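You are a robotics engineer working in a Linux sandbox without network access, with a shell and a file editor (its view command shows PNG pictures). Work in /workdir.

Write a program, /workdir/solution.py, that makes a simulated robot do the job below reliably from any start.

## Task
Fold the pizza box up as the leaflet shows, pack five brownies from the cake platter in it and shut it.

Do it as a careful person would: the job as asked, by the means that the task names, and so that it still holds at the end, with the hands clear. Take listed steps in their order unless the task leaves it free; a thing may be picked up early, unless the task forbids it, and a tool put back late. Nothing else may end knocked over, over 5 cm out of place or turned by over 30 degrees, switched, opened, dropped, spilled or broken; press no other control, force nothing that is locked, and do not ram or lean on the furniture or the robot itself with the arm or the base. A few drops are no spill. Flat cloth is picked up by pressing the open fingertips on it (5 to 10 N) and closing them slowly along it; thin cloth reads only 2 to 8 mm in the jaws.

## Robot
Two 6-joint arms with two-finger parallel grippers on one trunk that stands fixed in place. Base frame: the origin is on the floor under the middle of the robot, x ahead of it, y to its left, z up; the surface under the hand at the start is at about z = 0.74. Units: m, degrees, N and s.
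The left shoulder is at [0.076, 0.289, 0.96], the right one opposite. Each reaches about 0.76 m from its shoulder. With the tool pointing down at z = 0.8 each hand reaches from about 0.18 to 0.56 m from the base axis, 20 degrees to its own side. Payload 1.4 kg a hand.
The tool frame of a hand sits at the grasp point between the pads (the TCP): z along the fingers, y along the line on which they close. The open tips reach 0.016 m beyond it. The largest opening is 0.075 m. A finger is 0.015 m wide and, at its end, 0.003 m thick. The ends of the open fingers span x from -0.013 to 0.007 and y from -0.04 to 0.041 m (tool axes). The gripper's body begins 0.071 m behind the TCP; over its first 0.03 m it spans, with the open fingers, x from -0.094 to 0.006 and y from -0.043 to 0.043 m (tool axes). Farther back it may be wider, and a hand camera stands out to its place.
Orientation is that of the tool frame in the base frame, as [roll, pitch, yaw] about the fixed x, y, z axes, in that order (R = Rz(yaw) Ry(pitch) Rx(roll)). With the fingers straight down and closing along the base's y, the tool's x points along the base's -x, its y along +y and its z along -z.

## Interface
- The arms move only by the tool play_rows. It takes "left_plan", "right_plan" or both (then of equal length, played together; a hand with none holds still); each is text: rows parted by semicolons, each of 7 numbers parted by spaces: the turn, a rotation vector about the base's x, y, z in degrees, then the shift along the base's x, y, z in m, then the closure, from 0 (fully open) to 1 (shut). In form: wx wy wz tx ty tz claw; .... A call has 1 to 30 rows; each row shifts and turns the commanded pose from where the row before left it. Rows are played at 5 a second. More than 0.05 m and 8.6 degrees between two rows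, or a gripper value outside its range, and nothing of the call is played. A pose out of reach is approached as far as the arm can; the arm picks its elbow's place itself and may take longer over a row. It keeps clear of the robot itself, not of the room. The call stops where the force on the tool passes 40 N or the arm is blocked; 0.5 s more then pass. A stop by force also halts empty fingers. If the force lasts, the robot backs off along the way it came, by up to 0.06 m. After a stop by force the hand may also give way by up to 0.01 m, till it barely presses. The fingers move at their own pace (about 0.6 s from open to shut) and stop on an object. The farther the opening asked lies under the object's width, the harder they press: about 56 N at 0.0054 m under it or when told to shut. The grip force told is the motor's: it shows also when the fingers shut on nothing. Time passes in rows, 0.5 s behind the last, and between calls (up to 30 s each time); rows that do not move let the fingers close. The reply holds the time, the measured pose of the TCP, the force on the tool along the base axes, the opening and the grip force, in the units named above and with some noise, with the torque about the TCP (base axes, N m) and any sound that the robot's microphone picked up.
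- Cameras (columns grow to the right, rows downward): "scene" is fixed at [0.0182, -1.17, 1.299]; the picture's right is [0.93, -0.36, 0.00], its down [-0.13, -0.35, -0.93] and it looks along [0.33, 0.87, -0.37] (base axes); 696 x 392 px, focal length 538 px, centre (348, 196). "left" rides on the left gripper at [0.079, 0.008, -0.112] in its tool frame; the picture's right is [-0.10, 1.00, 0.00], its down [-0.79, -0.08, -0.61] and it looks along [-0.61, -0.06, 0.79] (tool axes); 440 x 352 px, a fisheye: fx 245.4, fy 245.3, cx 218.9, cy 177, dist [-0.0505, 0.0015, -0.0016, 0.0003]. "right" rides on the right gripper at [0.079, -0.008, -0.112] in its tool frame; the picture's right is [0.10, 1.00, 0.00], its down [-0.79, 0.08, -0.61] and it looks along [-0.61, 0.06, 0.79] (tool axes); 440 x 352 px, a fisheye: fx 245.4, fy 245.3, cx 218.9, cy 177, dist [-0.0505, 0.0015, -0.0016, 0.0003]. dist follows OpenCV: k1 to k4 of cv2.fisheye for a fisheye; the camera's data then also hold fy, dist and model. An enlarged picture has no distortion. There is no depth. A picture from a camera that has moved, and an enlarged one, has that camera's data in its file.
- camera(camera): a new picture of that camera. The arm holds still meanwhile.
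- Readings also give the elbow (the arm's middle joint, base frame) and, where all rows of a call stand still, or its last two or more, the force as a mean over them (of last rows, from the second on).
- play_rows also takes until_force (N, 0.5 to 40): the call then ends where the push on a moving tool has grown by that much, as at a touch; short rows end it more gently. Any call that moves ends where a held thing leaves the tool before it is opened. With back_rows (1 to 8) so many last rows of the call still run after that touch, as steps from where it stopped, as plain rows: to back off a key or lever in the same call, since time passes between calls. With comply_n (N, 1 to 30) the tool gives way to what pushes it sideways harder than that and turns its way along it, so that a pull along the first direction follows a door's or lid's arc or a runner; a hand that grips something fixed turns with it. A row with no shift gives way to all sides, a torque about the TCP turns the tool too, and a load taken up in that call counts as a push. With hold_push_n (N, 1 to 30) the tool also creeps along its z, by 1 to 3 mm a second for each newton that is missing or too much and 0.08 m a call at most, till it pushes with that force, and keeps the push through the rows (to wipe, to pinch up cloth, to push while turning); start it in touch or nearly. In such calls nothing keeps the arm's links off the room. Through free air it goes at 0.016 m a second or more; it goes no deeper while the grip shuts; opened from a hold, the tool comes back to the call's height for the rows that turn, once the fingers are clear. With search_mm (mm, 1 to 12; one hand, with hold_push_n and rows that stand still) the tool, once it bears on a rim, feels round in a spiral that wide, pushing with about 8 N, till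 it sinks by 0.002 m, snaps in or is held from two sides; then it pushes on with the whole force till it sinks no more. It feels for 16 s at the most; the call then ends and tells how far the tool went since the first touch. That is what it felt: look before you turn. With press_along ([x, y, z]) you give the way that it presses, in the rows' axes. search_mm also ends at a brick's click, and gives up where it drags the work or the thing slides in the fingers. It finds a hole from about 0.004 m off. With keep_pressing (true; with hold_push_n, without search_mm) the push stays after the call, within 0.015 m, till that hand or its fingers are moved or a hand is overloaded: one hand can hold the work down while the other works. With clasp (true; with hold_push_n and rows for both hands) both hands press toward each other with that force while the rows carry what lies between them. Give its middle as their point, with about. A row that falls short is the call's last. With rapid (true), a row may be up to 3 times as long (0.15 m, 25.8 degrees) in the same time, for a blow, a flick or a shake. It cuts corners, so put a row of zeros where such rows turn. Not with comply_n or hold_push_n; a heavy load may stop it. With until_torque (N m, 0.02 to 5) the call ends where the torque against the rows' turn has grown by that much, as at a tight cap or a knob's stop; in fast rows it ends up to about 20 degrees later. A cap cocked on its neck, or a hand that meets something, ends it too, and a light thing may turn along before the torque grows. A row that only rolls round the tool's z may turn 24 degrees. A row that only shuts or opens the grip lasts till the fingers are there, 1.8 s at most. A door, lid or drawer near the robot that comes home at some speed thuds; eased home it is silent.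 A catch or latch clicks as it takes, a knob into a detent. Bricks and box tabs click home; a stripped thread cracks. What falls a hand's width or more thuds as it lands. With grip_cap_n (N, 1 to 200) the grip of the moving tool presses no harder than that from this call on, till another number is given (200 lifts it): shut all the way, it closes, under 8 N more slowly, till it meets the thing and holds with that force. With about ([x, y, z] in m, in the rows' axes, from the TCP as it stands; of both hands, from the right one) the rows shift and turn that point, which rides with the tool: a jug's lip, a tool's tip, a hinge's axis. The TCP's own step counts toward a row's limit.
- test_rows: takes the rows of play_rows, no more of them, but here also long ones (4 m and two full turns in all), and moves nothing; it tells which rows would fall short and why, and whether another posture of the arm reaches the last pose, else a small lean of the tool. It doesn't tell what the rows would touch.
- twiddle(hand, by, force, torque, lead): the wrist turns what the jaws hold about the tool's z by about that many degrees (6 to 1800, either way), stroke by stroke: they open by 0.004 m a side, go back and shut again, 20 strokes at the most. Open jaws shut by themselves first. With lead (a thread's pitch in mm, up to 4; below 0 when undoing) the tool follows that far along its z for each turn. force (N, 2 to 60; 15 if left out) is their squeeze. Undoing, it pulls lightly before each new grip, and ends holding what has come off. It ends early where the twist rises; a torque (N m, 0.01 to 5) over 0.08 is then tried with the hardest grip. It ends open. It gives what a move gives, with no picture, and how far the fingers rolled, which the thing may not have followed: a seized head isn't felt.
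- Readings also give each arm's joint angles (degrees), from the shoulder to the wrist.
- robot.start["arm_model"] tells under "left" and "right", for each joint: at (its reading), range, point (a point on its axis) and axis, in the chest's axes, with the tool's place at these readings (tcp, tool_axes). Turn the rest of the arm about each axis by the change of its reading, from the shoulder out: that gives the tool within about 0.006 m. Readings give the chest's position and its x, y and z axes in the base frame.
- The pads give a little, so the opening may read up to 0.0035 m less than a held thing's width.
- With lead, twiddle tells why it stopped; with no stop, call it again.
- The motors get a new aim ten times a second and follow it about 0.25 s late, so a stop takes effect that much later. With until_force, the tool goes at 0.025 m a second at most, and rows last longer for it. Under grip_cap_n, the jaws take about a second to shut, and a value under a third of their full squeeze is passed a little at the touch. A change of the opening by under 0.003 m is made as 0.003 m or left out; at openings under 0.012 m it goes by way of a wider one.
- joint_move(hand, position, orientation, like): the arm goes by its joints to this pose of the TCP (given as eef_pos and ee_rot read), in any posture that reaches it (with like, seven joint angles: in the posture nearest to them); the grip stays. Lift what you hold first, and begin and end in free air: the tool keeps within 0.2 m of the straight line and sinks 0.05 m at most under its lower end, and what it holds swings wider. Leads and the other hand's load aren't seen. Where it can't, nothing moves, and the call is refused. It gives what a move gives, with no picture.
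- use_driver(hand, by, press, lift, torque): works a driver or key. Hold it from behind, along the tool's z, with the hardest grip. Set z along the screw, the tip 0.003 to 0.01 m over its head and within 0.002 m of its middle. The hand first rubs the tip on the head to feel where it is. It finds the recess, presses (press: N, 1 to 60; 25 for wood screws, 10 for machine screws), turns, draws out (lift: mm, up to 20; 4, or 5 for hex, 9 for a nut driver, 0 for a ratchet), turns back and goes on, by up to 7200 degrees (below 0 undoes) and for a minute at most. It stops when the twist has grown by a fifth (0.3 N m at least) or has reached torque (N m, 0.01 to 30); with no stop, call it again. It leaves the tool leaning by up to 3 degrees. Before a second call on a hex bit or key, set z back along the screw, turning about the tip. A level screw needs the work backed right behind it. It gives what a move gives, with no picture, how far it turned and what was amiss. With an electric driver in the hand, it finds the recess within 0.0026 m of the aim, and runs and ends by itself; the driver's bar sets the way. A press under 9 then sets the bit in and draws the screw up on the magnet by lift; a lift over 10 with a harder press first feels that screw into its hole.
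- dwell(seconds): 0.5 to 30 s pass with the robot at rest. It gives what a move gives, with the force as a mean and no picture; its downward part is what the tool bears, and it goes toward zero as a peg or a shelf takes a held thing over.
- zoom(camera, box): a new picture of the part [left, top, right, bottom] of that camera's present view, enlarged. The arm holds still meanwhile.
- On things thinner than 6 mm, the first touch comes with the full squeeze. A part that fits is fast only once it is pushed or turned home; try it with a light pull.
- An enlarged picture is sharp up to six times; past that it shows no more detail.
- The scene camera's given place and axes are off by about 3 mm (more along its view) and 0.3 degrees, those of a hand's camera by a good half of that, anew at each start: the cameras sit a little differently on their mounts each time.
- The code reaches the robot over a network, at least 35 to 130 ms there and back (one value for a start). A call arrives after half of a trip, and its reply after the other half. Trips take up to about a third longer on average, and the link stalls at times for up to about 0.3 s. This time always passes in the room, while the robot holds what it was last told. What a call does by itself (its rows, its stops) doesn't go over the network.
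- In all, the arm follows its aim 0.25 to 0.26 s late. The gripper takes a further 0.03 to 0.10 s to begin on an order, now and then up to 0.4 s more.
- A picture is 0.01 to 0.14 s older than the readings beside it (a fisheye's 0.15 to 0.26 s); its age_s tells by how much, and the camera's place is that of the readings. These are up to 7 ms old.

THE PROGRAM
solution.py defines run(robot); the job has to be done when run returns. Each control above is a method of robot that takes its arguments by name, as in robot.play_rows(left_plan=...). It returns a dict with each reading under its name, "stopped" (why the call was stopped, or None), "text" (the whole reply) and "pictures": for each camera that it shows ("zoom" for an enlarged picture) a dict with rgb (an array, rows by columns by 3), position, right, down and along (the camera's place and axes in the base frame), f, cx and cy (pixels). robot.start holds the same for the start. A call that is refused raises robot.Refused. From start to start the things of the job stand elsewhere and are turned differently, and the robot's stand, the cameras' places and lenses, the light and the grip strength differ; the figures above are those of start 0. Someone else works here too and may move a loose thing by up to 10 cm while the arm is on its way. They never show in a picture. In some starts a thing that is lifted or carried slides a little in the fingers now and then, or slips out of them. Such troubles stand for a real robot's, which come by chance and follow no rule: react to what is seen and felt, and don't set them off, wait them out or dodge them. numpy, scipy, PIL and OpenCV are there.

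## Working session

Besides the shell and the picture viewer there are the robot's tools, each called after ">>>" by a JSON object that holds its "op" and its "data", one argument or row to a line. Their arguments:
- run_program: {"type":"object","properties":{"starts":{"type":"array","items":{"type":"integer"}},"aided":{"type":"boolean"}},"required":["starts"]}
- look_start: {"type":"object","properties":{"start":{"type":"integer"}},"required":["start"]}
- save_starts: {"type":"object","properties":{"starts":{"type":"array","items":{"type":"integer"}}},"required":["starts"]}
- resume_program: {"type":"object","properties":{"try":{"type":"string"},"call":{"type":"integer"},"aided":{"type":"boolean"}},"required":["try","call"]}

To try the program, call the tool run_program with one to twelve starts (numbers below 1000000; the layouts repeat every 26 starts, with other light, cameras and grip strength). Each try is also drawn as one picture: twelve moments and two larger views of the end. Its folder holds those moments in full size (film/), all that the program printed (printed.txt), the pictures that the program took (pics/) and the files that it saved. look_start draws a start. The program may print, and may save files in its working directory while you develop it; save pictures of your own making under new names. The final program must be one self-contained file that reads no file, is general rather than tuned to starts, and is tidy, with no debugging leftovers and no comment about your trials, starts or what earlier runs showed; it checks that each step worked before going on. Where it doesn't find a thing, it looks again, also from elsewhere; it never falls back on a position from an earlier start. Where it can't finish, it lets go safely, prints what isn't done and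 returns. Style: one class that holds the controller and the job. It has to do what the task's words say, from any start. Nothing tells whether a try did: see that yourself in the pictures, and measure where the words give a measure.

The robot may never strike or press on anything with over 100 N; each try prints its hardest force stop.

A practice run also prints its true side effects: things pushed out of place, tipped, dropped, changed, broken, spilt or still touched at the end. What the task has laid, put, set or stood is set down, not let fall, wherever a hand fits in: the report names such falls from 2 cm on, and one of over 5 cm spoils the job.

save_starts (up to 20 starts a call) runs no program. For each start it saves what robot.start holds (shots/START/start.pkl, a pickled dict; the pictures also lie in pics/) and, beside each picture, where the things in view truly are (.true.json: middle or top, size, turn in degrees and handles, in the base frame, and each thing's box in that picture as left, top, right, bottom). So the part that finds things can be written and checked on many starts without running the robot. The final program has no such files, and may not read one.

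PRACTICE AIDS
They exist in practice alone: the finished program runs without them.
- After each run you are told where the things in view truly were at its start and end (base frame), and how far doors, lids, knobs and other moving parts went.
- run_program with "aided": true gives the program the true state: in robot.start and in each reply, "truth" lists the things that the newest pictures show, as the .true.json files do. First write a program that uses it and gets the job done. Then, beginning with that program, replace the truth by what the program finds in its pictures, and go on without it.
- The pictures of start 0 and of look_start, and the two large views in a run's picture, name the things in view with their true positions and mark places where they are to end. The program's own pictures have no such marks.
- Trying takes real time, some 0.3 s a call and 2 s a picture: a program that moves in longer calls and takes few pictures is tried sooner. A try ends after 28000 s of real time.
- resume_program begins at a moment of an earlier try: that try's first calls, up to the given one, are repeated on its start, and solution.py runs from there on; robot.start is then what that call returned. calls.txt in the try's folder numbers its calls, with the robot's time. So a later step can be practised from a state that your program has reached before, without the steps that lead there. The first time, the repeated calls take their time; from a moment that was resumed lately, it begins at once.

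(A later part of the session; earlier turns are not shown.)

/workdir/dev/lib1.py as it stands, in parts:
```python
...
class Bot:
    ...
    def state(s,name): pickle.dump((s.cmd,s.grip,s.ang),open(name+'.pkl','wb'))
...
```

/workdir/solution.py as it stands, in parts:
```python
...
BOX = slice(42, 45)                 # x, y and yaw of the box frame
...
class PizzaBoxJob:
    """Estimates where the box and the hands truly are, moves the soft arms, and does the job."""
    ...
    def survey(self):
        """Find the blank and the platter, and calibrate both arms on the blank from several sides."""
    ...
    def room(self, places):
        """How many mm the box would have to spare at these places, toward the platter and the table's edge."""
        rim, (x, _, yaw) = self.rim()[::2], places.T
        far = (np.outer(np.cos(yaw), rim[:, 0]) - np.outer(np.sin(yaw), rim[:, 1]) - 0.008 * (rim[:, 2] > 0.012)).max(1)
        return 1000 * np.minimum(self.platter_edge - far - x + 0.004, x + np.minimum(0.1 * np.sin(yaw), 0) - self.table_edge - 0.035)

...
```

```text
truly, at the end (base frame, m): pizza box wall top middle [0.368, 0.255, 0.793], turned to 87.5 degrees (shut 90.0, open 0.0); pizza box front wall middle [0.368, 0.258, 0.767], turned to 89.5 degrees (shut 90.0, open 0.0); pizza box inner wall middle [0.368, 0.251, 0.768], turned to 91.7 degrees (shut 90.0, open 0.0); pizza box lid flap middle [0.368, 0.246, 0.765], turned to 86.2 degrees (shut 90.0, open 0.0); pizza box lid middle [0.371, 0.15, 0.789], turned to 93.7 degrees (shut 90.0, open 0.0); pizza box right side middle [0.274, 0.154, 0.767], turned to 89.8 degrees (shut 90.0, open 0.0); pizza box right lid wing middle [0.28, 0.15, 0.769], turned to 93.7 degrees (shut 90.0, open 0.0); pizza box left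 lid wing middle [0.461, 0.155, 0.769], turned to 94.8 degrees (shut 90.0, open 0.0); pizza box left side middle [0.466, 0.158, 0.767], turned to 91.5 degrees (shut 90.0, open 0.0); folded teal t-shirt middle [0.665, -0.28, 0.771], turned -89.0 degrees; yellow t-shirt middle [0.673, 0.509, 0.773], its own corners (two of the hem, then the upper outer ends) [[0.658, 0.466, 0.741], [0.653, 0.52, 0.741], [0.654, 0.608, 0.741], [0.725, 0.464, 0.741]], the middle of its top edge [0.675, 0.539, 0.797], 19% lying open; folded blue t-shirt middle [0.675, -0.276, 0.75], turned -91.0 degrees
truly, parts that move: pizza box front wall turns from 90 (shut) to 0 (open) degrees: -0 at the start, -0.1 to 90.6 on the way, 89.5 at the end; pizza box wall top turns from 90 (shut) to 0 (open) degrees: -0 at the start, -0.2 to 89.7 on the way, 87.5 at the end; pizza box inner wall turns from 90 (shut) to 0 (open) degrees: 0 at the start, 0 to 137.7 on the way, 91.7 at the end; pizza box right back ear turns from 90 (shut) to 0 (open) degrees: 0 at the start, -49.4 to 172 on the way, 102.5 at the end; pizza box back wall turns from 90 (shut) to 0 (open) degrees: -0 at the start, -3 to 88.8 on the way, 88.8 at the end; pizza box right lid wing turns from 90 (shut) to 0 (open) degrees: 0 at the start, 0 to 159.7 on the way, 93.7 at the end; pizza box right front ear turns from 90 (shut) to 0 (open) degrees: -0 at the start, -49.5 to 136.3 on the way, 89.6 at the end; pizza box lid turns from 90 (shut) to 0 (open) degrees: 0 at the start, -2.3 to 93.7 on the way, 93.7 at the end

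start 169: the program ran to its end; ended at 254 s after 134 calls; force stops 1, the hardest at 40 N; side effects: bake box left side is still touched; picture: runs/113_start169/film.png
truly, at the start (base frame, m): pizza box middle [0.476, -0.11, 0.741], turned 174.0 degrees; brownie middle [0.716, -0.172, 0.757], turned -88.0 degrees; pizza box inside top [0.475, -0.112, 0.743], turned 174.0 degrees; brownie middle [0.714, -0.017, 0.757], turned -92.0 degrees; brownie middle [0.715, -0.25, 0.757], turned -87.0 degrees; brownie middle [0.716, 0.06, 0.757], turned -87.0 degrees; brownie middle [0.715, -0.095, 0.757], turned -91.0 degrees; pizza box right back ear middle [0.342, -0.224, 0.741], turned to 0.0 degrees (shut 90.0, open 0.0); pizza box right side middle [0.354, -0.098, 0.741], turned to 0.0 degrees (shut 90.0, open 0.0); pizza box right lid wing middle [0.339, -0.351, 0.741], turned to 0.0 degrees (shut 90.0, open 0.0); pizza box back wall middle [0.463, -0.237, 0.741], turned to -0.0 degrees (shut 90.0, open 0.0); pizza box right front ear middle [0.367, 0.029, 0.741], turned to -0.0 degrees (shut 90.0, open 0.0); pizza box lid middle [0.451, -0.358, 0.741], turned to 0.0 degrees (shut 90.0, open 0.0); pizza box front wall middle [0.488, 0.017, 0.741], turned to -0.0 degrees (shut 90.0, open 0.0); pizza box wall top middle [0.491, 0.045, 0.741], turned to -0.0 degrees (shut 90.0, open 0.0); pizza box left back ear middle [0.585, -0.248, 0.741], turned to 0.0 degrees (shut 90.0, open 0.0)
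truly, at the end (base frame, m): pizza box middle [0.266, 0.054, 0.096], turned -12.0 degrees; brownie middle [0.716, -0.172, 0.757], turned -88.0 degrees; pizza box inside top [0.265, 0.052, 0.095], turned -12.0 degrees; brownie middle [0.714, -0.017, 0.757], turned -92.0 degrees; brownie middle [0.715, -0.25, 0.757], turned -87.0 degrees; brownie middle [0.716, 0.06, 0.757], turned -87.0 degrees; brownie middle [0.715, -0.095, 0.757], turned -91.0 degrees
truly, parts that move: pizza box right back ear turns from 90 (shut) to 0 (open) degrees: 0 at the start, -12.2 to 0 on the way, -2.1 at the end; pizza box right side turns from 90 (shut) to 0 (open) degrees: 0 at the start, 0 to 142.9 on the way, 75.7 at the end; pizza box right lid wing turns from 90 (shut) to 0 (open) degrees: 0 at the start, 0 to 0 on the way, 0 at the end; pizza box back wall turns from 90 (shut) to 0 (open) degrees: -0 at the start, -0.2 to 1.1 on the way, 0 at the end; pizza box right front ear turns from 90 (shut) to 0 (open) degrees: -0 at the start, -12 to -0 on the way, -1.9 at the end; pizza box lid turns from 90 (shut) to 0 (open) degrees: 0 at the start, -0.1 to 0.1 on the way, 0.1 at the end; pizza box front wall turns from 90 (shut) to 0 (open) degrees: -0 at the start, -0 to 0.3 on the way, 0.1 at the end; pizza box wall top turns from 90 (shut) to 0 (open) degrees: -0 at the start, -0 to -0 on the way, -0 at the end
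Stopped: the box is not to be seen. Not done: fold the sides up; stand the sides upright; fold the ears in; roll the front wall over the ears; crease the back wall, the wings and the flap; pack five brownies; shut the lid.

start 170: the program ran to its end; ended at 915 s after 463 calls; force stops 4, the hardest at 54 N; side effects: none; picture: runs/113_start170/film.png
truly, at the start (base frame, m): pizza box middle [0.338, -0.104, 0.741], turned 168.0 degrees; brownie middle [0.561, -0.089, 0.757], turned -90.0 degrees; pizza box inside top [0.338, -0.105, 0.743], turned 168.0 degrees; brownie middle [0.563, -0.244, 0.757], turned -86.0 degrees; brownie middle [0.561, 0.066, 0.757], turned -86.0 degrees; brownie middle [0.563, -0.167, 0.757], turned -87.0 degrees; brownie middle [0.56, -0.012, 0.757], turned -91.0 degrees; pizza box left back ear middle [0.431, -0.254, 0.741], turned to 0.0 degrees (shut 90.0, open 0.0); pizza box back wall middle [0.311, -0.228, 0.741], turned to -0.0 degrees (shut 90.0, open 0.0); pizza box left side middle [0.458, -0.13, 0.741], turned to 0.0 degrees (shut 90.0, open 0.0); pizza box left lid wing middle [0.394, -0.375, 0.741], turned to 0.0 degrees (shut 90.0, open 0.0); pizza box lid middle [0.285, -0.347, 0.741], turned to -0.0 degrees (shut 90.0, open 0.0); pizza box right back ear middle [0.192, -0.202, 0.741], turned to 0.0 degrees (shut 90.0, open 0.0); pizza box right side middle [0.219, -0.078, 0.741], turned to 0.0 degrees (shut 90.0, open 0.0); cake platter middle [0.561, -0.089, 0.743], turned -89.0 degrees; pizza box front wall middle [0.366, 0.021, 0.741], turned to -0.0 degrees (shut 90.0, open 0.0)
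truly, at the end (base frame, m): pizza box wall top middle [0.355, 0.254, 0.793], turned to 88.3 degrees (shut 90.0, open 0.0); pizza box front wall middle [0.355, 0.257, 0.767], turned to 89.4 degrees (shut 90.0, open 0.0); pizza box inner wall middle [0.355, 0.25, 0.768], turned to 90.9 degrees (shut 90.0, open 0.0); pizza box lid flap middle [0.355, 0.245, 0.765], turned to 86.1 degrees (shut 90.0, open 0.0); pizza box lid middle [0.353, 0.148, 0.789], turned to 93.8 degrees (shut 90.0, open 0.0); pizza box right side middle [0.257, 0.157, 0.767], turned to 90.5 degrees (shut 90.0, open 0.0); pizza box right lid wing middle [0.262, 0.153, 0.769], turned to 92.3 degrees (shut 90.0, open 0.0); pizza box left side middle [0.449, 0.153, 0.767], turned to 90.6 degrees (shut 90.0, open 0.0); folded teal t-shirt middle [0.665, -0.43, 0.771], turned -89.0 degrees; folded blue t-shirt middle [0.675, -0.426, 0.75], turned -91.0 degrees; yellow t-shirt middle [0.673, 0.359, 0.773], its own corners (two of the hem, then the upper outer ends) [[0.658, 0.316, 0.741], [0.653, 0.37, 0.741], [0.654, 0.458, 0.741], [0.725, 0.314, 0.741]], the middle of its top edge [0.675, 0.389, 0.797], 19% lying open
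truly, parts that move: pizza box left back ear turns from 90 (shut) to 0 (open) degrees: 0 at the start, -60.9 to 172 on the way, 102.5 at the end; pizza box back wall turns from 90 (shut) to 0 (open) degrees: -0 at the start, -1.4 to 90.9 on the way, 88.2 at the end; pizza box left side turns from 90 (shut) to 0 (open) degrees: 0 at the start, 0 to 155.4 on the way, 90.6 at the end; pizza box left lid wing turns from 90 (shut) to 0 (open) degrees: 0 at the start, -0.1 to 159.3 on the way, 93.5 at the end; pizza box lid turns from 90 (shut) to 0 (open) degrees: -0 at the start, -2.9 to 93.8 on the way, 93.8 at the end; pizza box right back ear turns from 90 (shut) to 0 (open) degrees: 0 at the start, -76.4 to 172 on the way, 102.7 at the end; pizza box right side turns from 90 (shut) to 0 (open) degrees: 0 at the start, 0 to 160.3 on the way, 90.5 at the end; pizza box front wall turns from 90 (shut) to 0 (open) degrees: -0 at the start, -0.1 to 90.7 on the way, 89.4 at the end

start 171: the program ran to its end; ended at 923 s after 452 calls; force stops 5, the hardest at 51 N; side effects: none; picture: runs/113_start171/film.png
truly, at the start (base frame, m): pizza box middle [0.395, 0.103, 0.741], turned 157.0 degrees; brownie middle [0.615, 0.005, 0.757], turned -91.0 degrees; pizza box inside top [0.394, 0.101, 0.743], turned 157.0 degrees; brownie middle [0.616, 0.16, 0.757], turned -87.0 degrees; brownie middle [0.614, 0.083, 0.757], turned -92.0 degrees; brownie middle [0.616, -0.072, 0.757], turned -88.0 degrees; brownie middle [0.615, -0.15, 0.757], turned -87.0 degrees; pizza box right side middle [0.282, 0.15, 0.741], turned to 0.0 degrees (shut 90.0, open 0.0); pizza box right front ear middle [0.331, 0.267, 0.741], turned to -0.0 degrees (shut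 90.0, open 0.0); pizza box right back ear middle [0.233, 0.033, 0.741], turned to 0.0 degrees (shut 90.0, open 0.0); pizza box front wall middle [0.443, 0.22, 0.741], turned to -0.0 degrees (shut 90.0, open 0.0); pizza box wall top middle [0.455, 0.247, 0.741], turned to -0.0 degrees (shut 90.0, open 0.0); pizza box back wall middle [0.346, -0.015, 0.741], turned to -0.0 degrees (shut 90.0, open 0.0); pizza box inner wall middle [0.465, 0.273, 0.741], turned to 0.0 degrees (shut 90.0, open 0.0); pizza box lid flap middle [0.254, -0.236, 0.741], turned to 0.0 degrees (shut 90.0, open 0.0); pizza box left side middle [0.508, 0.056, 0.741], turned to 0.0 degrees (shut 90.0, open 0.0)
truly, at the end (base frame, m): pizza box wall top middle [0.359, 0.244, 0.793], turned to 88.2 degrees (shut 90.0, open 0.0); pizza box front wall middle [0.359, 0.247, 0.767], turned to 89.4 degrees (shut 90.0, open 0.0); pizza box inner wall middle [0.359, 0.24, 0.768], turned to 91.0 degrees (shut 90.0, open 0.0); pizza box lid flap middle [0.359, 0.235, 0.765], turned to 85.9 degrees (shut 90.0, open 0.0); pizza box lid middle [0.356, 0.138, 0.789], turned to 94.0 degrees (shut 90.0, open 0.0); pizza box right side middle [0.26, 0.148, 0.767], turned to 90.3 degrees (shut 90.0, open 0.0); pizza box right lid wing middle [0.265, 0.144, 0.769], turned to 93.3 degrees (shut 90.0, open 0.0); pizza box left side middle [0.452, 0.142, 0.767], turned to 90.6 degrees (shut 90.0, open 0.0)
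truly, parts that move: pizza box right side turns from 90 (shut) to 0 (open) degrees: 0 at the start, 0 to 160.6 on the way, 90.3 at the end; pizza box right front ear turns from 90 (shut) to 0 (open) degrees: -0 at the start, -77.4 to 132.1 on the way, 89.6 at the end; pizza box right back ear turns from 90 (shut) to 0 (open) degrees: 0 at the start, -77.4 to 172 on the way, 102.4 at the end; pizza box front wall turns from 90 (shut) to 0 (open) degrees: -0 at the start, -0.1 to 90.7 on the way, 89.4 at the end; pizza box wall top turns from 90 (shut) to 0 (open) degrees: -0 at the start, -1.1 to 89.6 on the way, 88.2 at the end; pizza box back wall turns from 90 (shut) to 0 (open) degrees: -0 at the start, -1.6 to 25 on the way, 25 at the end; pizza box inner wall turns from 90 (shut) to 0 (open) degrees: 0 at the start, 0 to 139.6 on the way, 91 at the end; pizza box lid flap turns from 90 (shut) to 0 (open) degrees: 0 at the start, -26.3 to 133.4 on the way, 85.9 at the end

start 172: the program ran to its end; ended at 77 s after 55 calls; force stops 0; side effects: none; picture: runs/113_start172/film.png
truly, at the start (base frame, m): pizza box middle [0.37, 0.018, 0.741], turned -167.0 degrees; brownie middle [0.614, 0.083, 0.757], turned -92.0 degrees; pizza box inside top [0.37, 0.017, 0.743], turned -167.0 degrees; brownie middle [0.615, -0.15, 0.757], turned -87.0 degrees; brownie middle [0.616, 0.16, 0.757], turned -87.0 degrees; brownie middle [0.616, -0.072, 0.757], turned -88.0 degrees; brownie middle [0.615, 0.005, 0.757], turned -91.0 degrees; pizza box front wall middle [0.342, 0.143, 0.741], turned to -0.0 degrees (shut 90.0, open 0.0); pizza box right back ear middle [0.279, -0.132, 0.741], turned to 0.0 degrees (shut 90.0, open 0.0); pizza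 box wall top middle [0.336, 0.171, 0.741], turned to -0.0 degrees (shut 90.0, open 0.0); pizza box inner wall middle [0.329, 0.198, 0.741], turned to 0.0 degrees (shut 90.0, open 0.0); pizza box right front ear middle [0.223, 0.116, 0.741], turned to -0.0 degrees (shut 90.0, open 0.0); pizza box back wall middle [0.398, -0.106, 0.741], turned to -0.0 degrees (shut 90.0, open 0.0); pizza box right lid wing middle [0.316, -0.253, 0.741], turned to 0.0 degrees (shut 90.0, open 0.0); pizza box right side middle [0.251, -0.009, 0.741], turned to -0.0 degrees (shut 90.0, open 0.0); pizza box left front ear middle [0.461, 0.17, 0.741], turned to -0.0 degrees (shut 90.0, open 0.0)
truly, at the end (base frame, m): pizza box middle [0.374, -0.002, 0.742], turned -168.0 degrees; brownie middle [0.614, 0.083, 0.757], turned -92.0 degrees; pizza box inside top [0.374, -0.004, 0.743], turned -168.0 degrees; brownie middle [0.616, 0.16, 0.757], turned -87.0 degrees; brownie middle [0.616, -0.072, 0.757], turned -88.0 degrees; brownie middle [0.615, 0.005, 0.757], turned -91.0 degrees; pizza box right lid wing middle [0.318, -0.273, 0.742], turned to 0.0 degrees (shut 90.0, open 0.0); pizza box lid flap middle [0.452, -0.36, 0.741], turned to 0.0 degrees (shut 90.0, open 0.0); pizza box lid middle [0.427, -0.246, 0.742], turned to -0.0 degrees (shut 90.0, open 0.0); pizza box inner wall middle [0.334, 0.178, 0.742], turned to 0.0 degrees (shut 90.0, open 0.0); pizza box wall top middle [0.34, 0.15, 0.742], turned to 0.0 degrees (shut 90.0, open 0.0); pizza box right back ear middle [0.282, -0.152, 0.742], turned to 0.0 degrees (shut 90.0, open 0.0); pizza box front wall middle [0.346, 0.122, 0.742], turned to 0.0 degrees (shut 90.0, open 0.0); pizza box left lid wing middle [0.537, -0.225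, 0.742], turned to 0.0 degrees (shut 90.0, open 0.0); pizza box left front ear middle [0.465, 0.149, 0.742], turned to 0.0 degrees (shut 90.0, open 0.0); pizza box back wall middle [0.401, -0.126, 0.742], turned to 0.0 degrees (shut 90.0, open 0.0)
truly, parts that move: pizza box front wall turns from 90 (shut) to 0 (open) degrees: -0 at the start, -0 to -0 on the way, 0 at the end; pizza box right back ear turns from 90 (shut) to 0 (open) degrees: 0 at the start, 0 to 0 on the way, 0 at the end; pizza box wall top turns from 90 (shut) to 0 (open) degrees: -0 at the start, -0 to -0 on the way, 0 at the end; pizza box inner wall turns from 90 (shut) to 0 (open) degrees: 0 at the start, 0 to 0 on the way, 0 at the end; pizza box right front ear turns from 90 (shut) to 0 (open) degrees: -0 at the start, -0 to -0 on the way, 0 at the end; pizza box back wall turns from 90 (shut) to 0 (open) degrees: -0 at the start, -0 to -0 on the way, 0 at the end; pizza box right lid wing turns from 90 (shut) to 0 (open) degrees: 0 at the start, 0 to 0 on the way, 0 at the end; pizza box right side turns from 90 (shut) to 0 (open) degrees: -0 at the start, -0 to -0 on the way, 0 at the end
Stopped: the box cannot be brought to where it can be worked on. Not done: fold the sides up; stand the sides upright; fold the ears in; roll the front wall over the ears; crease the back wall, the wings and the flap; pack five brownies; shut the lid.

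start 173: the program ran to its end; ended at 868 s after 442 calls; force stops 4, the hardest at 57 N; side effects: none; picture: runs/113_start173/film.png
truly, at the start (base frame, m): pizza box middle [0.391, -0.064, 0.741], turned -167.0 degrees; brownie middle [0.615, -0.2, 0.757], turned -87.0 degrees; pizza box inside top [0.392, -0.065, 0.743], turned -167.0 degrees; brownie middle [0.616, 0.11, 0.757], turned -87.0 degrees; brownie middle [0.614, 0.033, 0.757], turned -92.0 degrees; brownie middle [0.615, -0.045, 0.757], turned -91.0 degrees; brownie middle [0.616, -0.122, 0.757], turned -88.0 degrees; pizza box right back ear middle [0.301, -0.215, 0.741], turned to 0.0 degrees (shut 90.0, open 0.0); pizza box right side middle [0.272, -0.091, 0.741], turned to 0.0 degrees (shut 90.0, open 0.0); pizza box back wall middle [0.42, -0.188, 0.741], turned to -0.0 degrees (shut 90.0, open 0.0); pizza box right lid wing middle [0.339, -0.335, 0.741], turned to 0.0 degrees (shut 90.0, open 0.0); pizza box right front ear middle [0.244, 0.033, 0.741], turned to -0.0 degrees (shut 90.0, open 0.0); pizza box lid middle [0.447, -0.306, 0.741], turned to 0.0 degrees (shut 90.0, open 0.0); pizza box front wall middle [0.363, 0.06, 0.741], turned to -0.0 degrees (shut 90.0, open 0.0); pizza box left back ear middle [0.539, -0.16, 0.741], turned to 0.0 degrees (shut 90.0, open 0.0); pizza box left side middle [0.51, -0.036, 0.741], turned to 0.0 degrees (shut 90.0, open 0.0)
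truly, at the end (base frame, m): pizza box middle [0.308, 0.128, 0.741], turned -179.0 degrees; brownie middle [0.347, 0.188, 0.753], turned 92.0 degrees; pizza box inside top [0.308, 0.127, 0.743], turned -179.0 degrees; brownie middle [0.348, 0.077, 0.753], turned 1.0 degrees; brownie middle [0.268, 0.067, 0.753], turned 1.0 degrees; brownie middle [0.352, 0.126, 0.753], turned -179.0 degrees; brownie middle [0.272, 0.113, 0.763], turned -179.0 degrees; pizza box lid flap middle [0.316, -0.191, 0.862], turned to 79.3 degrees (shut 90.0, open 0.0); pizza box wall top middle [0.306, 0.227, 0.793], turned to 89.1 degrees (shut 90.0, open 0.0); pizza box front wall middle [0.306, 0.23, 0.767], turned to 89.4 degrees (shut 90.0, open 0.0); pizza box inner wall middle [0.306, 0.223, 0.768], turned to 90.0 degrees (shut 90.0, open 0.0); pizza box lid middle [0.314, -0.108, 0.803], turned to -1.4 degrees (shut 90.0, open 0.0); pizza box right lid wing middle [0.221, -0.105, 0.822], turned to 87.0 degrees (shut 90.0, open 0.0); pizza box left lid wing middle [0.405, -0.1, 0.822], turned to 93.4 degrees (shut 90.0, open 0.0); pizza box right side middle [0.212, 0.126, 0.767], turned to 90.2 degrees (shut 90.0, open 0.0); pizza box left side middle [0.404, 0.131, 0.767], turned to 90.5 degrees (shut 90.0, open 0.0)
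truly, parts that move: pizza box right back ear turns from 90 (shut) to 0 (open) degrees: 0 at the start, -76.5 to 172 on the way, 102 at the end; pizza box right side turns from 90 (shut) to 0 (open) degrees: 0 at the start, 0 to 160.4 on the way, 90.2 at the end; pizza box back wall turns from 90 (shut) to 0 (open) degrees: -0 at the start, -1 to 90.9 on the way, 25.3 at the end; pizza box right lid wing turns from 90 (shut) to 0 (open) degrees: 0 at the start, 0 to 149 on the way, 87 at the end; pizza box right front ear turns from 90 (shut) to 0 (open) degrees: -0 at the start, -76.5 to 128.8 on the way, 89.6 at the end; pizza box lid turns from 90 (shut) to 0 (open) degrees: 0 at the start, -8.6 to 16.9 on the way, -1.4 at the end; pizza box front wall turns from 90 (shut) to 0 (open) degrees: -0 at the start, -0.1 to 91 on the way, 89.4 at the end; pizza box left back ear turns from 90 (shut) to 0 (open) degrees: 0 at the start, -78 to 172 on the way, 102.7 at the end
Stopped: only 4 brownies are in the box. Not done: pack five brownies; shut the lid.

start 174: the program ran to its end; ended at 939 s after 458 calls; force stops 9, the hardest at 48 N; side effects: none; picture: runs/113_start174/film.png
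truly, at the start (base frame, m): pizza box middle [0.406, 0.026, 0.741], turned 170.0 degrees; brownie middle [0.61, -0.141, 0.757], turned -87.0 degrees; pizza box inside top [0.406, 0.024, 0.743], turned 170.0 degrees; brownie middle [0.61, 0.014, 0.757], turned -91.0 degrees; brownie middle [0.611, 0.169, 0.757], turned -87.0 degrees; brownie middle [0.609, 0.092, 0.757], turned -92.0 degrees; brownie middle [0.611, -0.063, 0.757], turned -88.0 degrees; pizza box right front ear middle [0.307, 0.172, 0.741], turned to -0.0 degrees (shut 90.0, open 0.0); pizza box right back ear middle [0.265, -0.079, 0.741], turned to 0.0 degrees (shut 90.0, open 0.0); pizza box back wall middle [0.385, -0.1, 0.741], turned to -0.0 degrees (shut 90.0, open 0.0); pizza box wall top middle [0.433, 0.18, 0.741], turned to -0.0 degrees (shut 90.0, open 0.0); pizza box front wall middle [0.428, 0.151, 0.741], turned to -0.0 degrees (shut 90.0, open 0.0); pizza box inner wall middle [0.437, 0.208, 0.741], turned to 0.0 degrees (shut 90.0, open 0.0); pizza box right lid wing middle [0.253, -0.205, 0.741], turned to 0.0 degrees (shut 90.0, open 0.0); pizza box lid middle [0.364, -0.22, 0.741], turned to 0.0 degrees (shut 90.0, open 0.0); pizza box right side middle [0.286, 0.046, 0.741], turned to 0.0 degrees (shut 90.0, open 0.0)
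truly, at the end (base frame, m): pizza box wall top middle [0.364, 0.24, 0.793], turned to 89.0 degrees (shut 90.0, open 0.0); pizza box front wall middle [0.364, 0.243, 0.767], turned to 89.4 degrees (shut 90.0, open 0.0); pizza box inner wall middle [0.364, 0.236, 0.768], turned to 90.2 degrees (shut 90.0, open 0.0); pizza box lid flap middle [0.364, 0.232, 0.765], turned to 85.9 degrees (shut 90.0, open 0.0); pizza box lid middle [0.361, 0.135, 0.789], turned to 94.0 degrees (shut 90.0, open 0.0); pizza box right side middle [0.265, 0.145, 0.767], turned to 90.2 degrees (shut 90.0, open 0.0); pizza box right lid wing middle [0.27, 0.14, 0.769], turned to 92.8 degrees (shut 90.0, open 0.0); pizza box left side middle [0.457, 0.138, 0.767], turned to 90.4 degrees (shut 90.0, open 0.0)
truly, parts that move: pizza box right front ear turns from 90 (shut) to 0 (open) degrees: -0 at the start, -76.1 to 136.9 on the way, 89.6 at the end; pizza box right back ear turns from 90 (shut) to 0 (open) degrees: 0 at the start, -76.1 to 172 on the way, 102.4 at the end; pizza box back wall turns from 90 (shut) to 0 (open) degrees: -0 at the start, -0.3 to 88 on the way, 88 at the end; pizza box wall top turns from 90 (shut) to 0 (open) degrees: -0 at the start, -0.9 to 90.4 on the way, 89 at the end; pizza box front wall turns from 90 (shut) to 0 (open) degrees: -0 at the start, -0.1 to 90.7 on the way, 89.4 at the end; pizza box inner wall turns from 90 (shut) to 0 (open) degrees: 0 at the start, 0 to 139.6 on the way, 90.2 at the end; pizza box right lid wing turns from 90 (shut) to 0 (open) degrees: 0 at the start, 0 to 158.3 on the way, 92.8 at the end; pizza box lid turns from 90 (shut) to 0 (open) degrees: 0 at the start, -1.8 to 94 on the way, 94 at the end

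start 175: the program ran to its end; ended at 1012 s after 496 calls; force stops 7, the hardest at 52 N; side effects: none; picture: runs/113_start175/film.png
truly, at the start (base frame, m): pizza box middle [0.327, -0.082, 0.741], turned 174.0 degrees; brownie middle [0.566, -0.122, 0.757], turned -88.0 degrees; pizza box inside top [0.327, -0.084, 0.743], turned 174.0 degrees; brownie middle [0.565, -0.2, 0.757], turned -87.0 degrees; brownie middle [0.566, 0.11, 0.757], turned -87.0 degrees; brownie middle [0.564, 0.033, 0.757], turned -92.0 degrees; brownie middle [0.565, -0.045, 0.757], turned -91.0 degrees; pizza box back wall middle [0.314, -0.209, 0.741], turned to -0.0 degrees (shut 90.0, open 0.0); pizza box right front ear middle [0.219, 0.057, 0.741], turned to -0.0 degrees (shut 90.0, open 0.0); pizza box right back ear middle [0.193, -0.196, 0.741], turned to 0.0 degrees (shut 90.0, open 0.0); pizza box wall top middle [0.344, 0.073, 0.741], turned to -0.0 degrees (shut 90.0, open 0.0); pizza box front wall middle [0.341, 0.044, 0.741], turned to -0.0 degrees (shut 90.0, open 0.0); pizza box inner wall middle [0.347, 0.101, 0.741], turned to 0.0 degrees (shut 90.0, open 0.0); pizza box right side middle [0.206, -0.07, 0.741], turned to 0.0 degrees (shut 90.0, open 0.0); pizza box left back ear middle [0.435, -0.221, 0.741], turned to 0.0 degrees (shut 90.0, open 0.0); pizza box lid middle [0.301, -0.33, 0.741], turned to 0.0 degrees (shut 90.0, open 0.0)
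truly, at the end (base frame, m): pizza box wall top middle [0.361, 0.239, 0.793], turned to 86.3 degrees (shut 90.0, open 0.0); pizza box front wall middle [0.361, 0.243, 0.767], turned to 89.5 degrees (shut 90.0, open 0.0); pizza box inner wall middle [0.361, 0.235, 0.768], turned to 92.9 degrees (shut 90.0, open 0.0); pizza box lid middle [0.356, 0.134, 0.789], turned to 93.8 degrees (shut 90.0, open 0.0); pizza box right side middle [0.26, 0.145, 0.767], turned to 90.2 degrees (shut 90.0, open 0.0); pizza box right lid wing middle [0.266, 0.141, 0.769], turned to 93.2 degrees (shut 90.0, open 0.0); pizza box left side middle [0.453, 0.137, 0.767], turned to 90.4 degrees (shut 90.0, open 0.0); yellow t-shirt middle [0.673, 0.409, 0.773], its own corners (two of the hem, then the upper outer ends) [[0.658, 0.366, 0.741], [0.653, 0.42, 0.741], [0.654, 0.508, 0.741], [0.725, 0.364, 0.741]], the middle of its top edge [0.675, 0.439, 0.797], 19% lying open; folded teal t-shirt middle [0.665, -0.38, 0.771], turned -89.0 degrees
truly, parts that move: pizza box back wall turns from 90 (shut) to 0 (open) degrees: -0 at the start, -0.6 to 90.9 on the way, 90.9 at the end; pizza box right front ear turns from 90 (shut) to 0 (open) degrees: -0 at the start, -77.5 to 130.1 on the way, 89.6 at the end; pizza box right back ear turns from 90 (shut) to 0 (open) degrees: 0 at the start, -77.5 to 172 on the way, 102.4 at the end; pizza box wall top turns from 90 (shut) to 0 (open) degrees: -0 at the start, -1 to 89.3 on the way, 86.3 at the end; pizza box front wall turns from 90 (shut) to 0 (open) degrees: -0 at the start, -0.1 to 90.7 on the way, 89.5 at the end; pizza box inner wall turns from 90 (shut) to 0 (open) degrees: 0 at the start, 0 to 139.6 on the way, 92.9 at the end;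 pizza box right side turns from 90 (shut) to 0 (open) degrees: 0 at the start, 0 to 160.6 on the way, 90.2 at the end; pizza box left back ear turns from 90 (shut) to 0 (open) degrees: 0 at the start, -66.5 to 172 on the way, 102.5 at the end

start 176: the program ran to its end; ended at 924 s after 460 calls; force stops 6, the hardest at 51 N; side effects: none; picture: runs/113_start176/film.png
truly, at the start (base frame, m): pizza box middle [0.376, 0.053, 0.741], turned -179.0 degrees; brownie middle [0.615, -0.15, 0.757], turned -87.0 degrees; pizza box inside top [0.376, 0.051, 0.743], turned -179.0 degrees; brownie middle [0.616, 0.16, 0.757], turned -87.0 degrees; brownie middle [0.616, -0.072, 0.757], turned -88.0 degrees; brownie middle [0.614, 0.083, 0.757], turned -92.0 degrees; brownie middle [0.615, 0.005, 0.757], turned -91.0 degrees; pizza box right lid wing middle [0.268, -0.202, 0.741], turned to 0.0 degrees (shut 90.0, open 0.0); pizza box right back ear middle [0.256, -0.076, 0.741], turned to 0.0 degrees (shut 90.0, open 0.0); pizza box lid middle [0.38, -0.197, 0.741], turned to 0.0 degrees (shut 90.0, open 0.0); pizza box back wall middle [0.378, -0.075, 0.741], turned to -0.0 degrees (shut 90.0, open 0.0); pizza box right side middle [0.254, 0.05, 0.741], turned to 0.0 degrees (shut 90.0, open 0.0); pizza box lid flap middle [0.383, -0.314, 0.741], turned to 0.0 degrees (shut 90.0, open 0.0); pizza box left lid wing middle [0.493, -0.198, 0.741], turned to 0.0 degrees (shut 90.0, open 0.0); pizza box left back ear middle [0.5, -0.072, 0.741], turned to 0.0 degrees (shut 90.0, open 0.0); pizza box inner wall middle [0.372, 0.237, 0.741], turned to 0.0 degrees (shut 90.0, open 0.0)
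truly, at the end (base frame, m): pizza box wall top middle [0.35, 0.24, 0.793], turned to 88.5 degrees (shut 90.0, open 0.0); pizza box front wall middle [0.35, 0.243, 0.767], turned to 89.4 degrees (shut 90.0, open 0.0); pizza box inner wall middle [0.35, 0.236, 0.768], turned to 90.7 degrees (shut 90.0, open 0.0); pizza box lid flap middle [0.349, 0.232, 0.765], turned to 85.9 degrees (shut 90.0, open 0.0); pizza box lid middle [0.346, 0.135, 0.789], turned to 93.9 degrees (shut 90.0, open 0.0); pizza box right side middle [0.25, 0.145, 0.767], turned to 90.2 degrees (shut 90.0, open 0.0); pizza box right lid wing middle [0.255, 0.141, 0.769], turned to 92.9 degrees (shut 90.0, open 0.0); pizza box left side middle [0.442, 0.138, 0.767], turned to 90.4 degrees (shut 90.0, open 0.0)
truly, parts that move: pizza box right lid wing turns from 90 (shut) to 0 (open) degrees: 0 at the start, 0 to 158.6 on the way, 92.9 at the end; pizza box right back ear turns from 90 (shut) to 0 (open) degrees: 0 at the start, -77.7 to 172 on the way, 102.3 at the end; pizza box lid turns from 90 (shut) to 0 (open) degrees: 0 at the start, -3.1 to 93.9 on the way, 93.9 at the end; pizza box back wall turns from 90 (shut) to 0 (open) degrees: -0 at the start, -1.1 to 24.6 on the way, 24.6 at the end; pizza box right side turns from 90 (shut) to 0 (open) degrees: 0 at the start, 0 to 160.7 on the way, 90.2 at the end; pizza box lid flap turns from 90 (shut) to 0 (open) degrees: 0 at the start, -25.8 to 134.1 on the way, 85.9 at the end; pizza box left lid wing turns from 90 (shut) to 0 (open) degrees: 0 at the start, 0 to 157.9 on the way, 92.7 at the end; pizza box left back ear turns from 90 (shut) to 0 (open) degrees: 0 at the start, -66.5 to 172 on the way, 102.7 at the end
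```

```bash
cd /workdir; md5sum solution.py; cat src/d_job.py; for s in 169 172; do echo == $s; ls runs/113_start$s; cut -c1-170 runs/113_start$s/calls.txt | tail -60; done 2>/dev/null | head -0; tail -5 runs/113_start172/calls.txt | cut -c1-300
```

```text
282bdc789c303a4339a903d04732fb1e  solution.py

    # ------------------------------------------------------------ laying the box ready for a step

    def survey(self):
        """Find the blank and the platter, and calibrate both arms on the blank from several sides."""
        first = self.search('right', self.snap('right'))
        self.reset(BOX, first, vec(0.03, 0.03, 0.1))
        for hand in HANDS:
            self.park(OTHER[hand])
            middle = SIDE[hand] * (self.state[BOX][1] - 0.09)
            for x, y, *pose in ((0.28, 0.05, 0.22, 0, -6), (0.33, 0.17, 0.16, -80, 0), (0.36, 0.05, 0.1, 35, 5)):
                self.overhead(hand, x, np.clip(middle + y, 0.03, 0.35), *pose)
                if hand not in self.sighted:
                    self.balance(hand, self.snap(hand))
                picture = self.look(hand)
                self.learn_fingertips(hand, picture)
                self.note_brownies(hand, picture)
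        if len(self.row_behind()) < 3:
            self.seek_brownies()
        if not self.row_behind():
            raise GiveUp('no brownies are to be seen')
        self.platter_edge = np.median(self.row_behind()) - 0.036
        self.table_edge = self.platter_edge - WORK_DEPTH

    def row_behind(self):
        """How far off the known brownies are that lie behind the blank."""
        return [x for x, *_ in self.loose if x > self.state[BOX][0] + 0.14]

    def rim(self):
        """Points on the edges of all panels, in the box frame."""
        turns, shifts = fold_blank(self.state[FOLDS])
        return apply(turns[RIM_PANEL], RIM_POINT) + shifts[RIM_PANEL]

    def obstacles(self):
        return self.rim()[self.rim()[:, 2] > 0.008][::2]

    def room(self, places):
        """How many mm the box would have to spare at these places, toward the platter and the table's edge."""
        rim, (x, _, yaw) = self.rim()[::2], places.T
        far = (np.outer(np.cos(yaw), rim[:, 0]) - np.outer(np.sin(yaw), rim[:, 1]) - 0.008 * (rim[:, 2] > 0.012)).max(1)
        return 1000 * np.minimum(self.platter_edge - far - x + 0.004, x + np.minimum(0.1 * np.sin(yaw), 0) - self.table_edge - 0.035)

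    def over_table(self, way):
        """How many mm the fingers keep off the platter and, where they are down on the table, off its edge."""
        x, _, z = np.moveaxis(way.tcp + TIP[2] * way.tool[..., 2] - TABLE * Z, -1, 0)
        half = (np.asarray(way.width) / 2 + 0.005) * np.abs(way.tool[..., 0, 1])
        return 1000 * np.minimum(self.platter_edge - x - half + 0.5 * np.maximum(z - 0.03, 0), x - half - self.table_edge - 0.012 + (z > 0.008))

    def reach(self, hand, ways, places):
        """The least margin of a hand's waypoints, were the box at each of the places."""
        there = self.carried(stack(ways), places[:, None])
        return np.minimum(self.margin(hand, there), self.over_table(there)).min(1)

    def bench(self):
        """The place of the box (x, y, yaw) where both arms reach all of it."""
        return vec(min(0.376, self.platter_edge - 0.134), 0, 0)

    def places(self, turning=True):
        """Where the box is and where else it might stand, with the effort of getting it there."""
        here = self.state[BOX]
        places = np.array([here, *product(self.bench()[0] + np.arange(-0.096, 0.15, 0.012), np.arange(-0.1, 0.21, 0.05),
                                          np.radians(range(-21, 22, 7)) if turning else here[2:])])
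        places = places[(self.room(places) > -6) | np.all(places == here, 1)]
        effort = np.abs(places - here) @ [15, 10, 2] + np.any(places != here, 1) + np.interp(self.room(places), (-30, 0, 12), (17, 2.4, 0))
        return places, effort + np.abs(places - self.bench()) @ [70, 45, 25]

    def plan(self, choices, places=None, effort=0):
        """The best of the choices, where the box is or else at one of the places: its score, itself and the place."""
        places, best = self.state[None, BOX].copy() if places is None else places, (-np.inf,)
        for choice in sorted(choices, key=lambda choice: choice.cost):
            if 12 - choice.cost - np.min(effort) > best[0]:
                phases = choice.phases()
                margin = self.reach(choice.hand, phases[0][:1] + [way for phase in phases for way in phase[::-5]], places)
                if choice.braced:
                    margin = np.minimum(margin, self.reach(OTHER[choice.hand], [self.brace_way(OTHER[choice.hand])], places))
                scores = np.minimum(np.minimum(margin, 12), 3 * margin) - choice.cost - effort
                best = max(best, (scores.max(), choice, places[scores.argmax()]), key=lambda entry: entry[0])
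        return best

    def arrange(self, choices):
        """Pick one of the choices, move the box to where that is in reach, and bring the hands to their posts."""
        if not choices[0].braced:
            self.let_go()
        for attempt in range(5):
            score, choice, place = self.plan(choices)
            if score < -4 - 3 * attempt or self.room(place[None])[0] < -10 - 15 * attempt:
                self.let_go()
                self.make_way(choices)
                continue
            self.glide(choice.hand, choice.phases()[0][0])
            self.look(choice.hand)
            if np.linalg.norm((self.state[BOX] - place) * [1, 1, 0.2]) > 0.025:
                self.let_go()
            elif not choice.braced or self.bracing or self.brace(OTHER[choice.hand]):
                return choice
        raise GiveUp('the box cannot be brought to where it can be worked on')

    def make_way(self, choices):
        """Move the box to where one of the choices is in reach: by a side that is up, or else with a finger on it."""
        handles = [side for side in SIDES if self.angle(side) > 40]
        target = self.plan(choices, *self.places(bool(handles)))[2]
        movers = ([choice for side in handles for choice in self.side_choices(self.grip_phases, side)] if handles else
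                  [Choice(0.1 * pitch + 20 * np.hypot(*spot), hand, partial(self.drag_phases, vec(*spot, CARD), turn(X, -SIDE[hand] * pitch) @ attitude(pitch=pitch)))
                   for hand, spot, pitch in product(HANDS, product((0, -0.05, 0.05), (0, -0.06, 0.06)), (0, 12, 24))])
        mover = self.plan([choice._replace(cost=choice.cost + self.strain(choice.hand, choice.phases()[1][-1], target[None])[0])
                           for choice in movers])[1]
        self.glide(mover.hand, mover.phases()[0][0])
        self.look(mover.hand)
        if not handles:
            self.drag(mover, target)
        elif self.grip_side(mover):
            self.take_along(mover.hand, choices)
            self.release(mover.hand)
        self.look(mover.hand)

    def strain(self, hand, way, places):
        """A cost for the places that a hand can barely follow the box to."""
        return 2 * np.maximum(6 - self.reach(hand, [way], places), 0)

    def take_along(self, hand, choices):
        """Slide the box that a hand grips to the best place for one of the choices, and tell which that is."""
        places, effort = self.places()
        _, choice, place = self.plan(choices, places, effort + self.strain(hand, self.aim[hand], places))
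        if np.any(place != self.state[BOX]):
            self.slide(hand, place)
        return choice

    def slide(self, hand, place):
        """Slide the box that a hand grips to a place. The hand goes a little farther, since the box holds it back."""
        shift = (place - self.state[BOX]) * [1, 1, 0]
        path = np.linspace(self.state[BOX], place + 0.004 * shift / (np.linalg.norm(shift) + 0.002), 4)[1:]
        self.move({hand: [self.carried(self.aim[hand], stop) for stop in path]}, step=0.02, still=1)
        self.state[BOX] = place
        self.disturb(0.004, 2)

    def release(self, hand):
        """Open the jaws a little and lift them off the standing panel that they grip."""
        way = self.aim[hand]._replace(width=0.03, wrench=np.zeros(6))
        self.settle({hand: [way, way._replace(tcp=way.tcp - 0.04 * way.tool[:, 2]), lifted(way, 0.085)]}, 0.03)
        self.disturb(0.002, 1)

    def drag_phases(self, spot, tool):
        """Waypoints to come over a spot of the box's floor, and to press on it with the shut fingers."""
        at = partial(self.way, tool=tool, width=0)
        return [[at(spot + up * Z) for up in (0.1, 0.02)],
                [at(spot + up * Z) for up in (0.012, 0.006, 0)] + [at(spot, force=-press * Z) for press in (3, 6, 10)]]

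    def drag(self, choice, place):
        """Slide the flat blank to a place with a finger on it."""
        hand, (above, down) = choice.hand, choice.phases()
        self.settle({hand: above}, 0.01)
        self.move({hand: down})
        start, shift = self.true_pose(hand, loaded=True)[0], np.r_[(place - self.state[BOX])[:2], 0]
        pull = 5.5 * shift / (np.linalg.norm(shift) + 0.002) - 10 * Z
        pulling = down[-1]._replace(wrench=np.r_[pull, cross(down[-1].tool @ TIP, pull)])
        self.move({hand: [pulling, pulling._replace(tcp=pulling.tcp + 1.08 * shift)]}, step=0.014, still=2)
        end = pulling._replace(tcp=self.true_pose(hand, loaded=True)[0], wrench=0.5 * down[-1].wrench)
        self.settle({hand: [end, lifted(end, 0.006), lifted(end, 0.11)._replace(width=OPEN)]}, 0.03)
        self.state[BOX][:2] += (end.tcp - start)[:2]
        self.disturb(0.008, 4)

    def brace_way(self, hand):
        along = 0.052 if self.angle('front wall') > 70 else 0.078
        return self.way(vec(-0.015, along * SIDE[hand], CARD), attitude(roll=-18 * SIDE[hand]), 0, force=-20 * Z)

    def brace(self, hand):
        """Hold the box's floor down with a hand's shut fingers. Tells whether they got there."""
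        way = self.brace_way(hand)
        if self.settle({hand: self.over_the_box(hand, lifted(way, 0.02))}, 0.008, step=0.06, by_joints=True):
            self.move({hand: [lifted(way, height) for height in (0.012, 0.006, 0)]
                       + [way._replace(wrench=share * way.wrench) for share in (0.15, 0.35, 0.65, 1)]})
            self.bracing.add(hand)
            self.disturb(0.002, 0.5)
            if self.reading[hand + '_contact_force'][2] < 10:
                self.let_go()
            self.observe(OTHER[hand], self.snap(OTHER[hand]))
        return hand in self.bracing

    def let_go(self):
        """Lift the hand that holds the box down, if one does."""
        for hand in self.bracing:
            way = self.aim[hand]._replace(tcp=self.true_pose(hand, loaded=True)[0])
            self.settle({hand: [self.aim[hand]._replace(wrench=0.4 * way.wrench), lifted(way, 0.006), lifted(way, 0.1)]}, 0.03)
            self.disturb(0.002, 0.5)
        self.bracing.clear()
51 71.2 s play_rows
52 73.1 s play_rows
53 73.2 s camera
54 74.6 s play_rows
55 77.2 s play_rows
```

View /workdir/runs/113_start169/film.png

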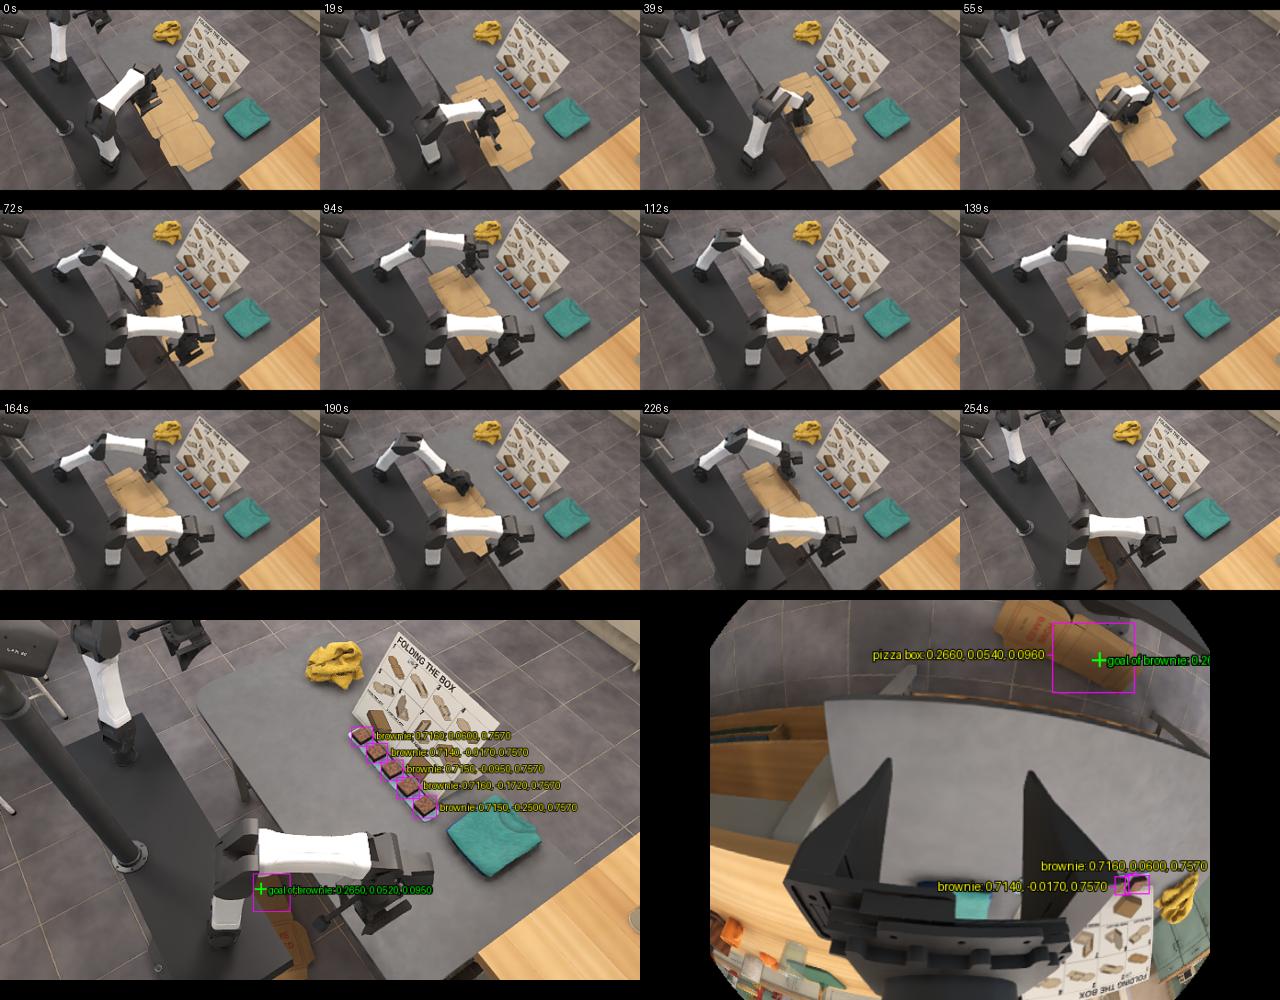

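View /workdir/runs/113_start172/film.png

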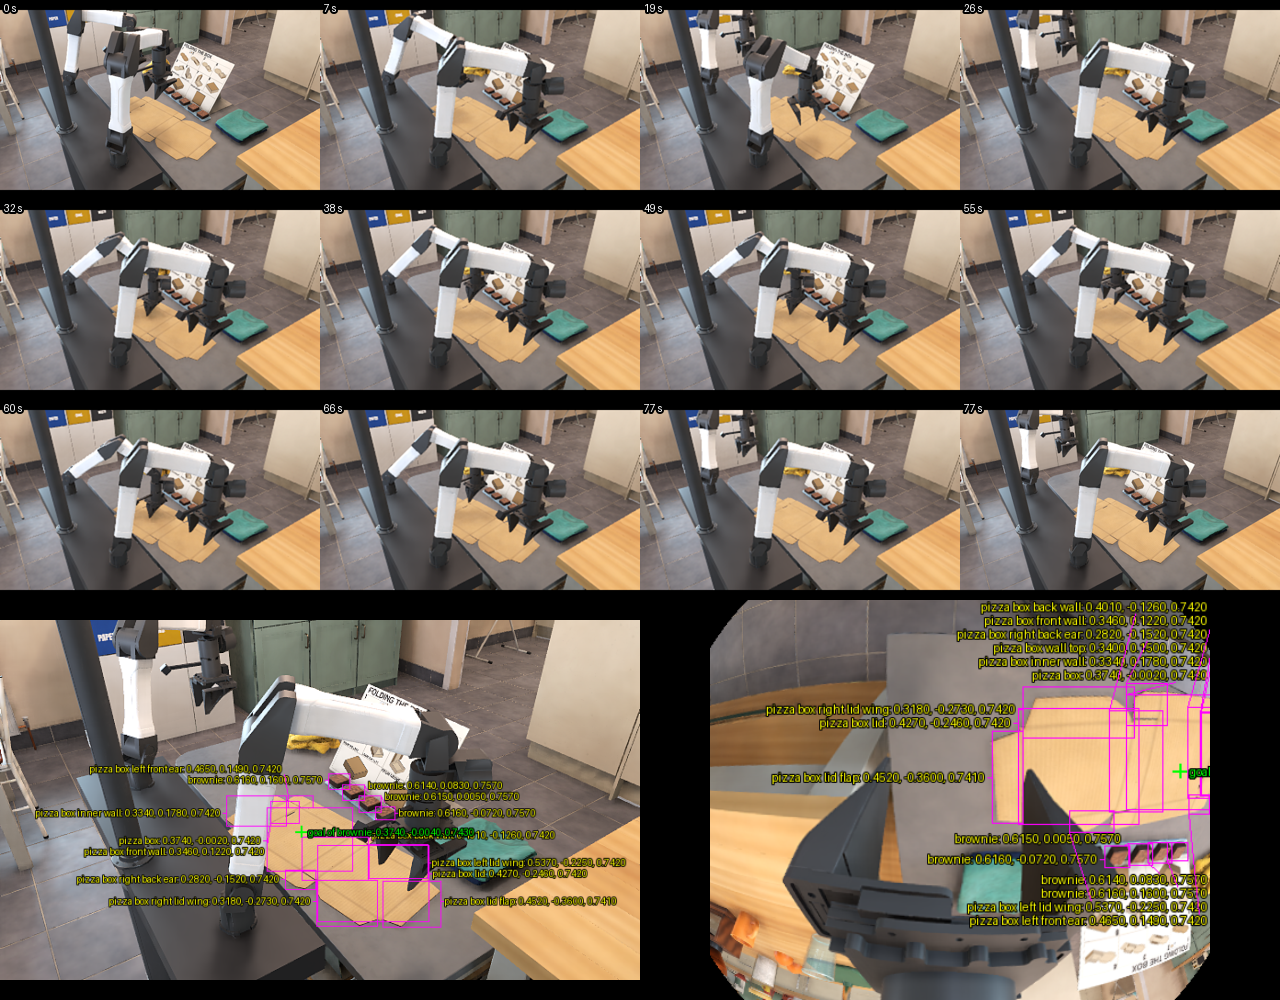

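```bash
cd /workdir; cat src/[a-y]_*.py > solution.py; cat >> solution.py <<'E'

def run(robot):
    import pickle
    j = PizzaBoxJob(robot)
    j.survey()
    print('loose', np.round(j.loose, 3).tolist(), 'edge', j.platter_edge, j.table_edge, 'box', np.round(j.state[BOX], 3), 'room', j.room(j.state[None, BOX]))
    j.robot = None; j.reading = {k: v for k, v in j.reading.items() if k != 'pictures'}
    pickle.dump({k: v for k, v in j.__dict__.items() if k != 'aim'}, open('state.pkl', 'wb'))
    raise RuntimeError('probe only')
E
grep -n "^WORK_DEPTH" src/*.py
```

```text
src/a_head.py:374:WORK_DEPTH = 0.35                   # of the free strip of table in front of the platter
```

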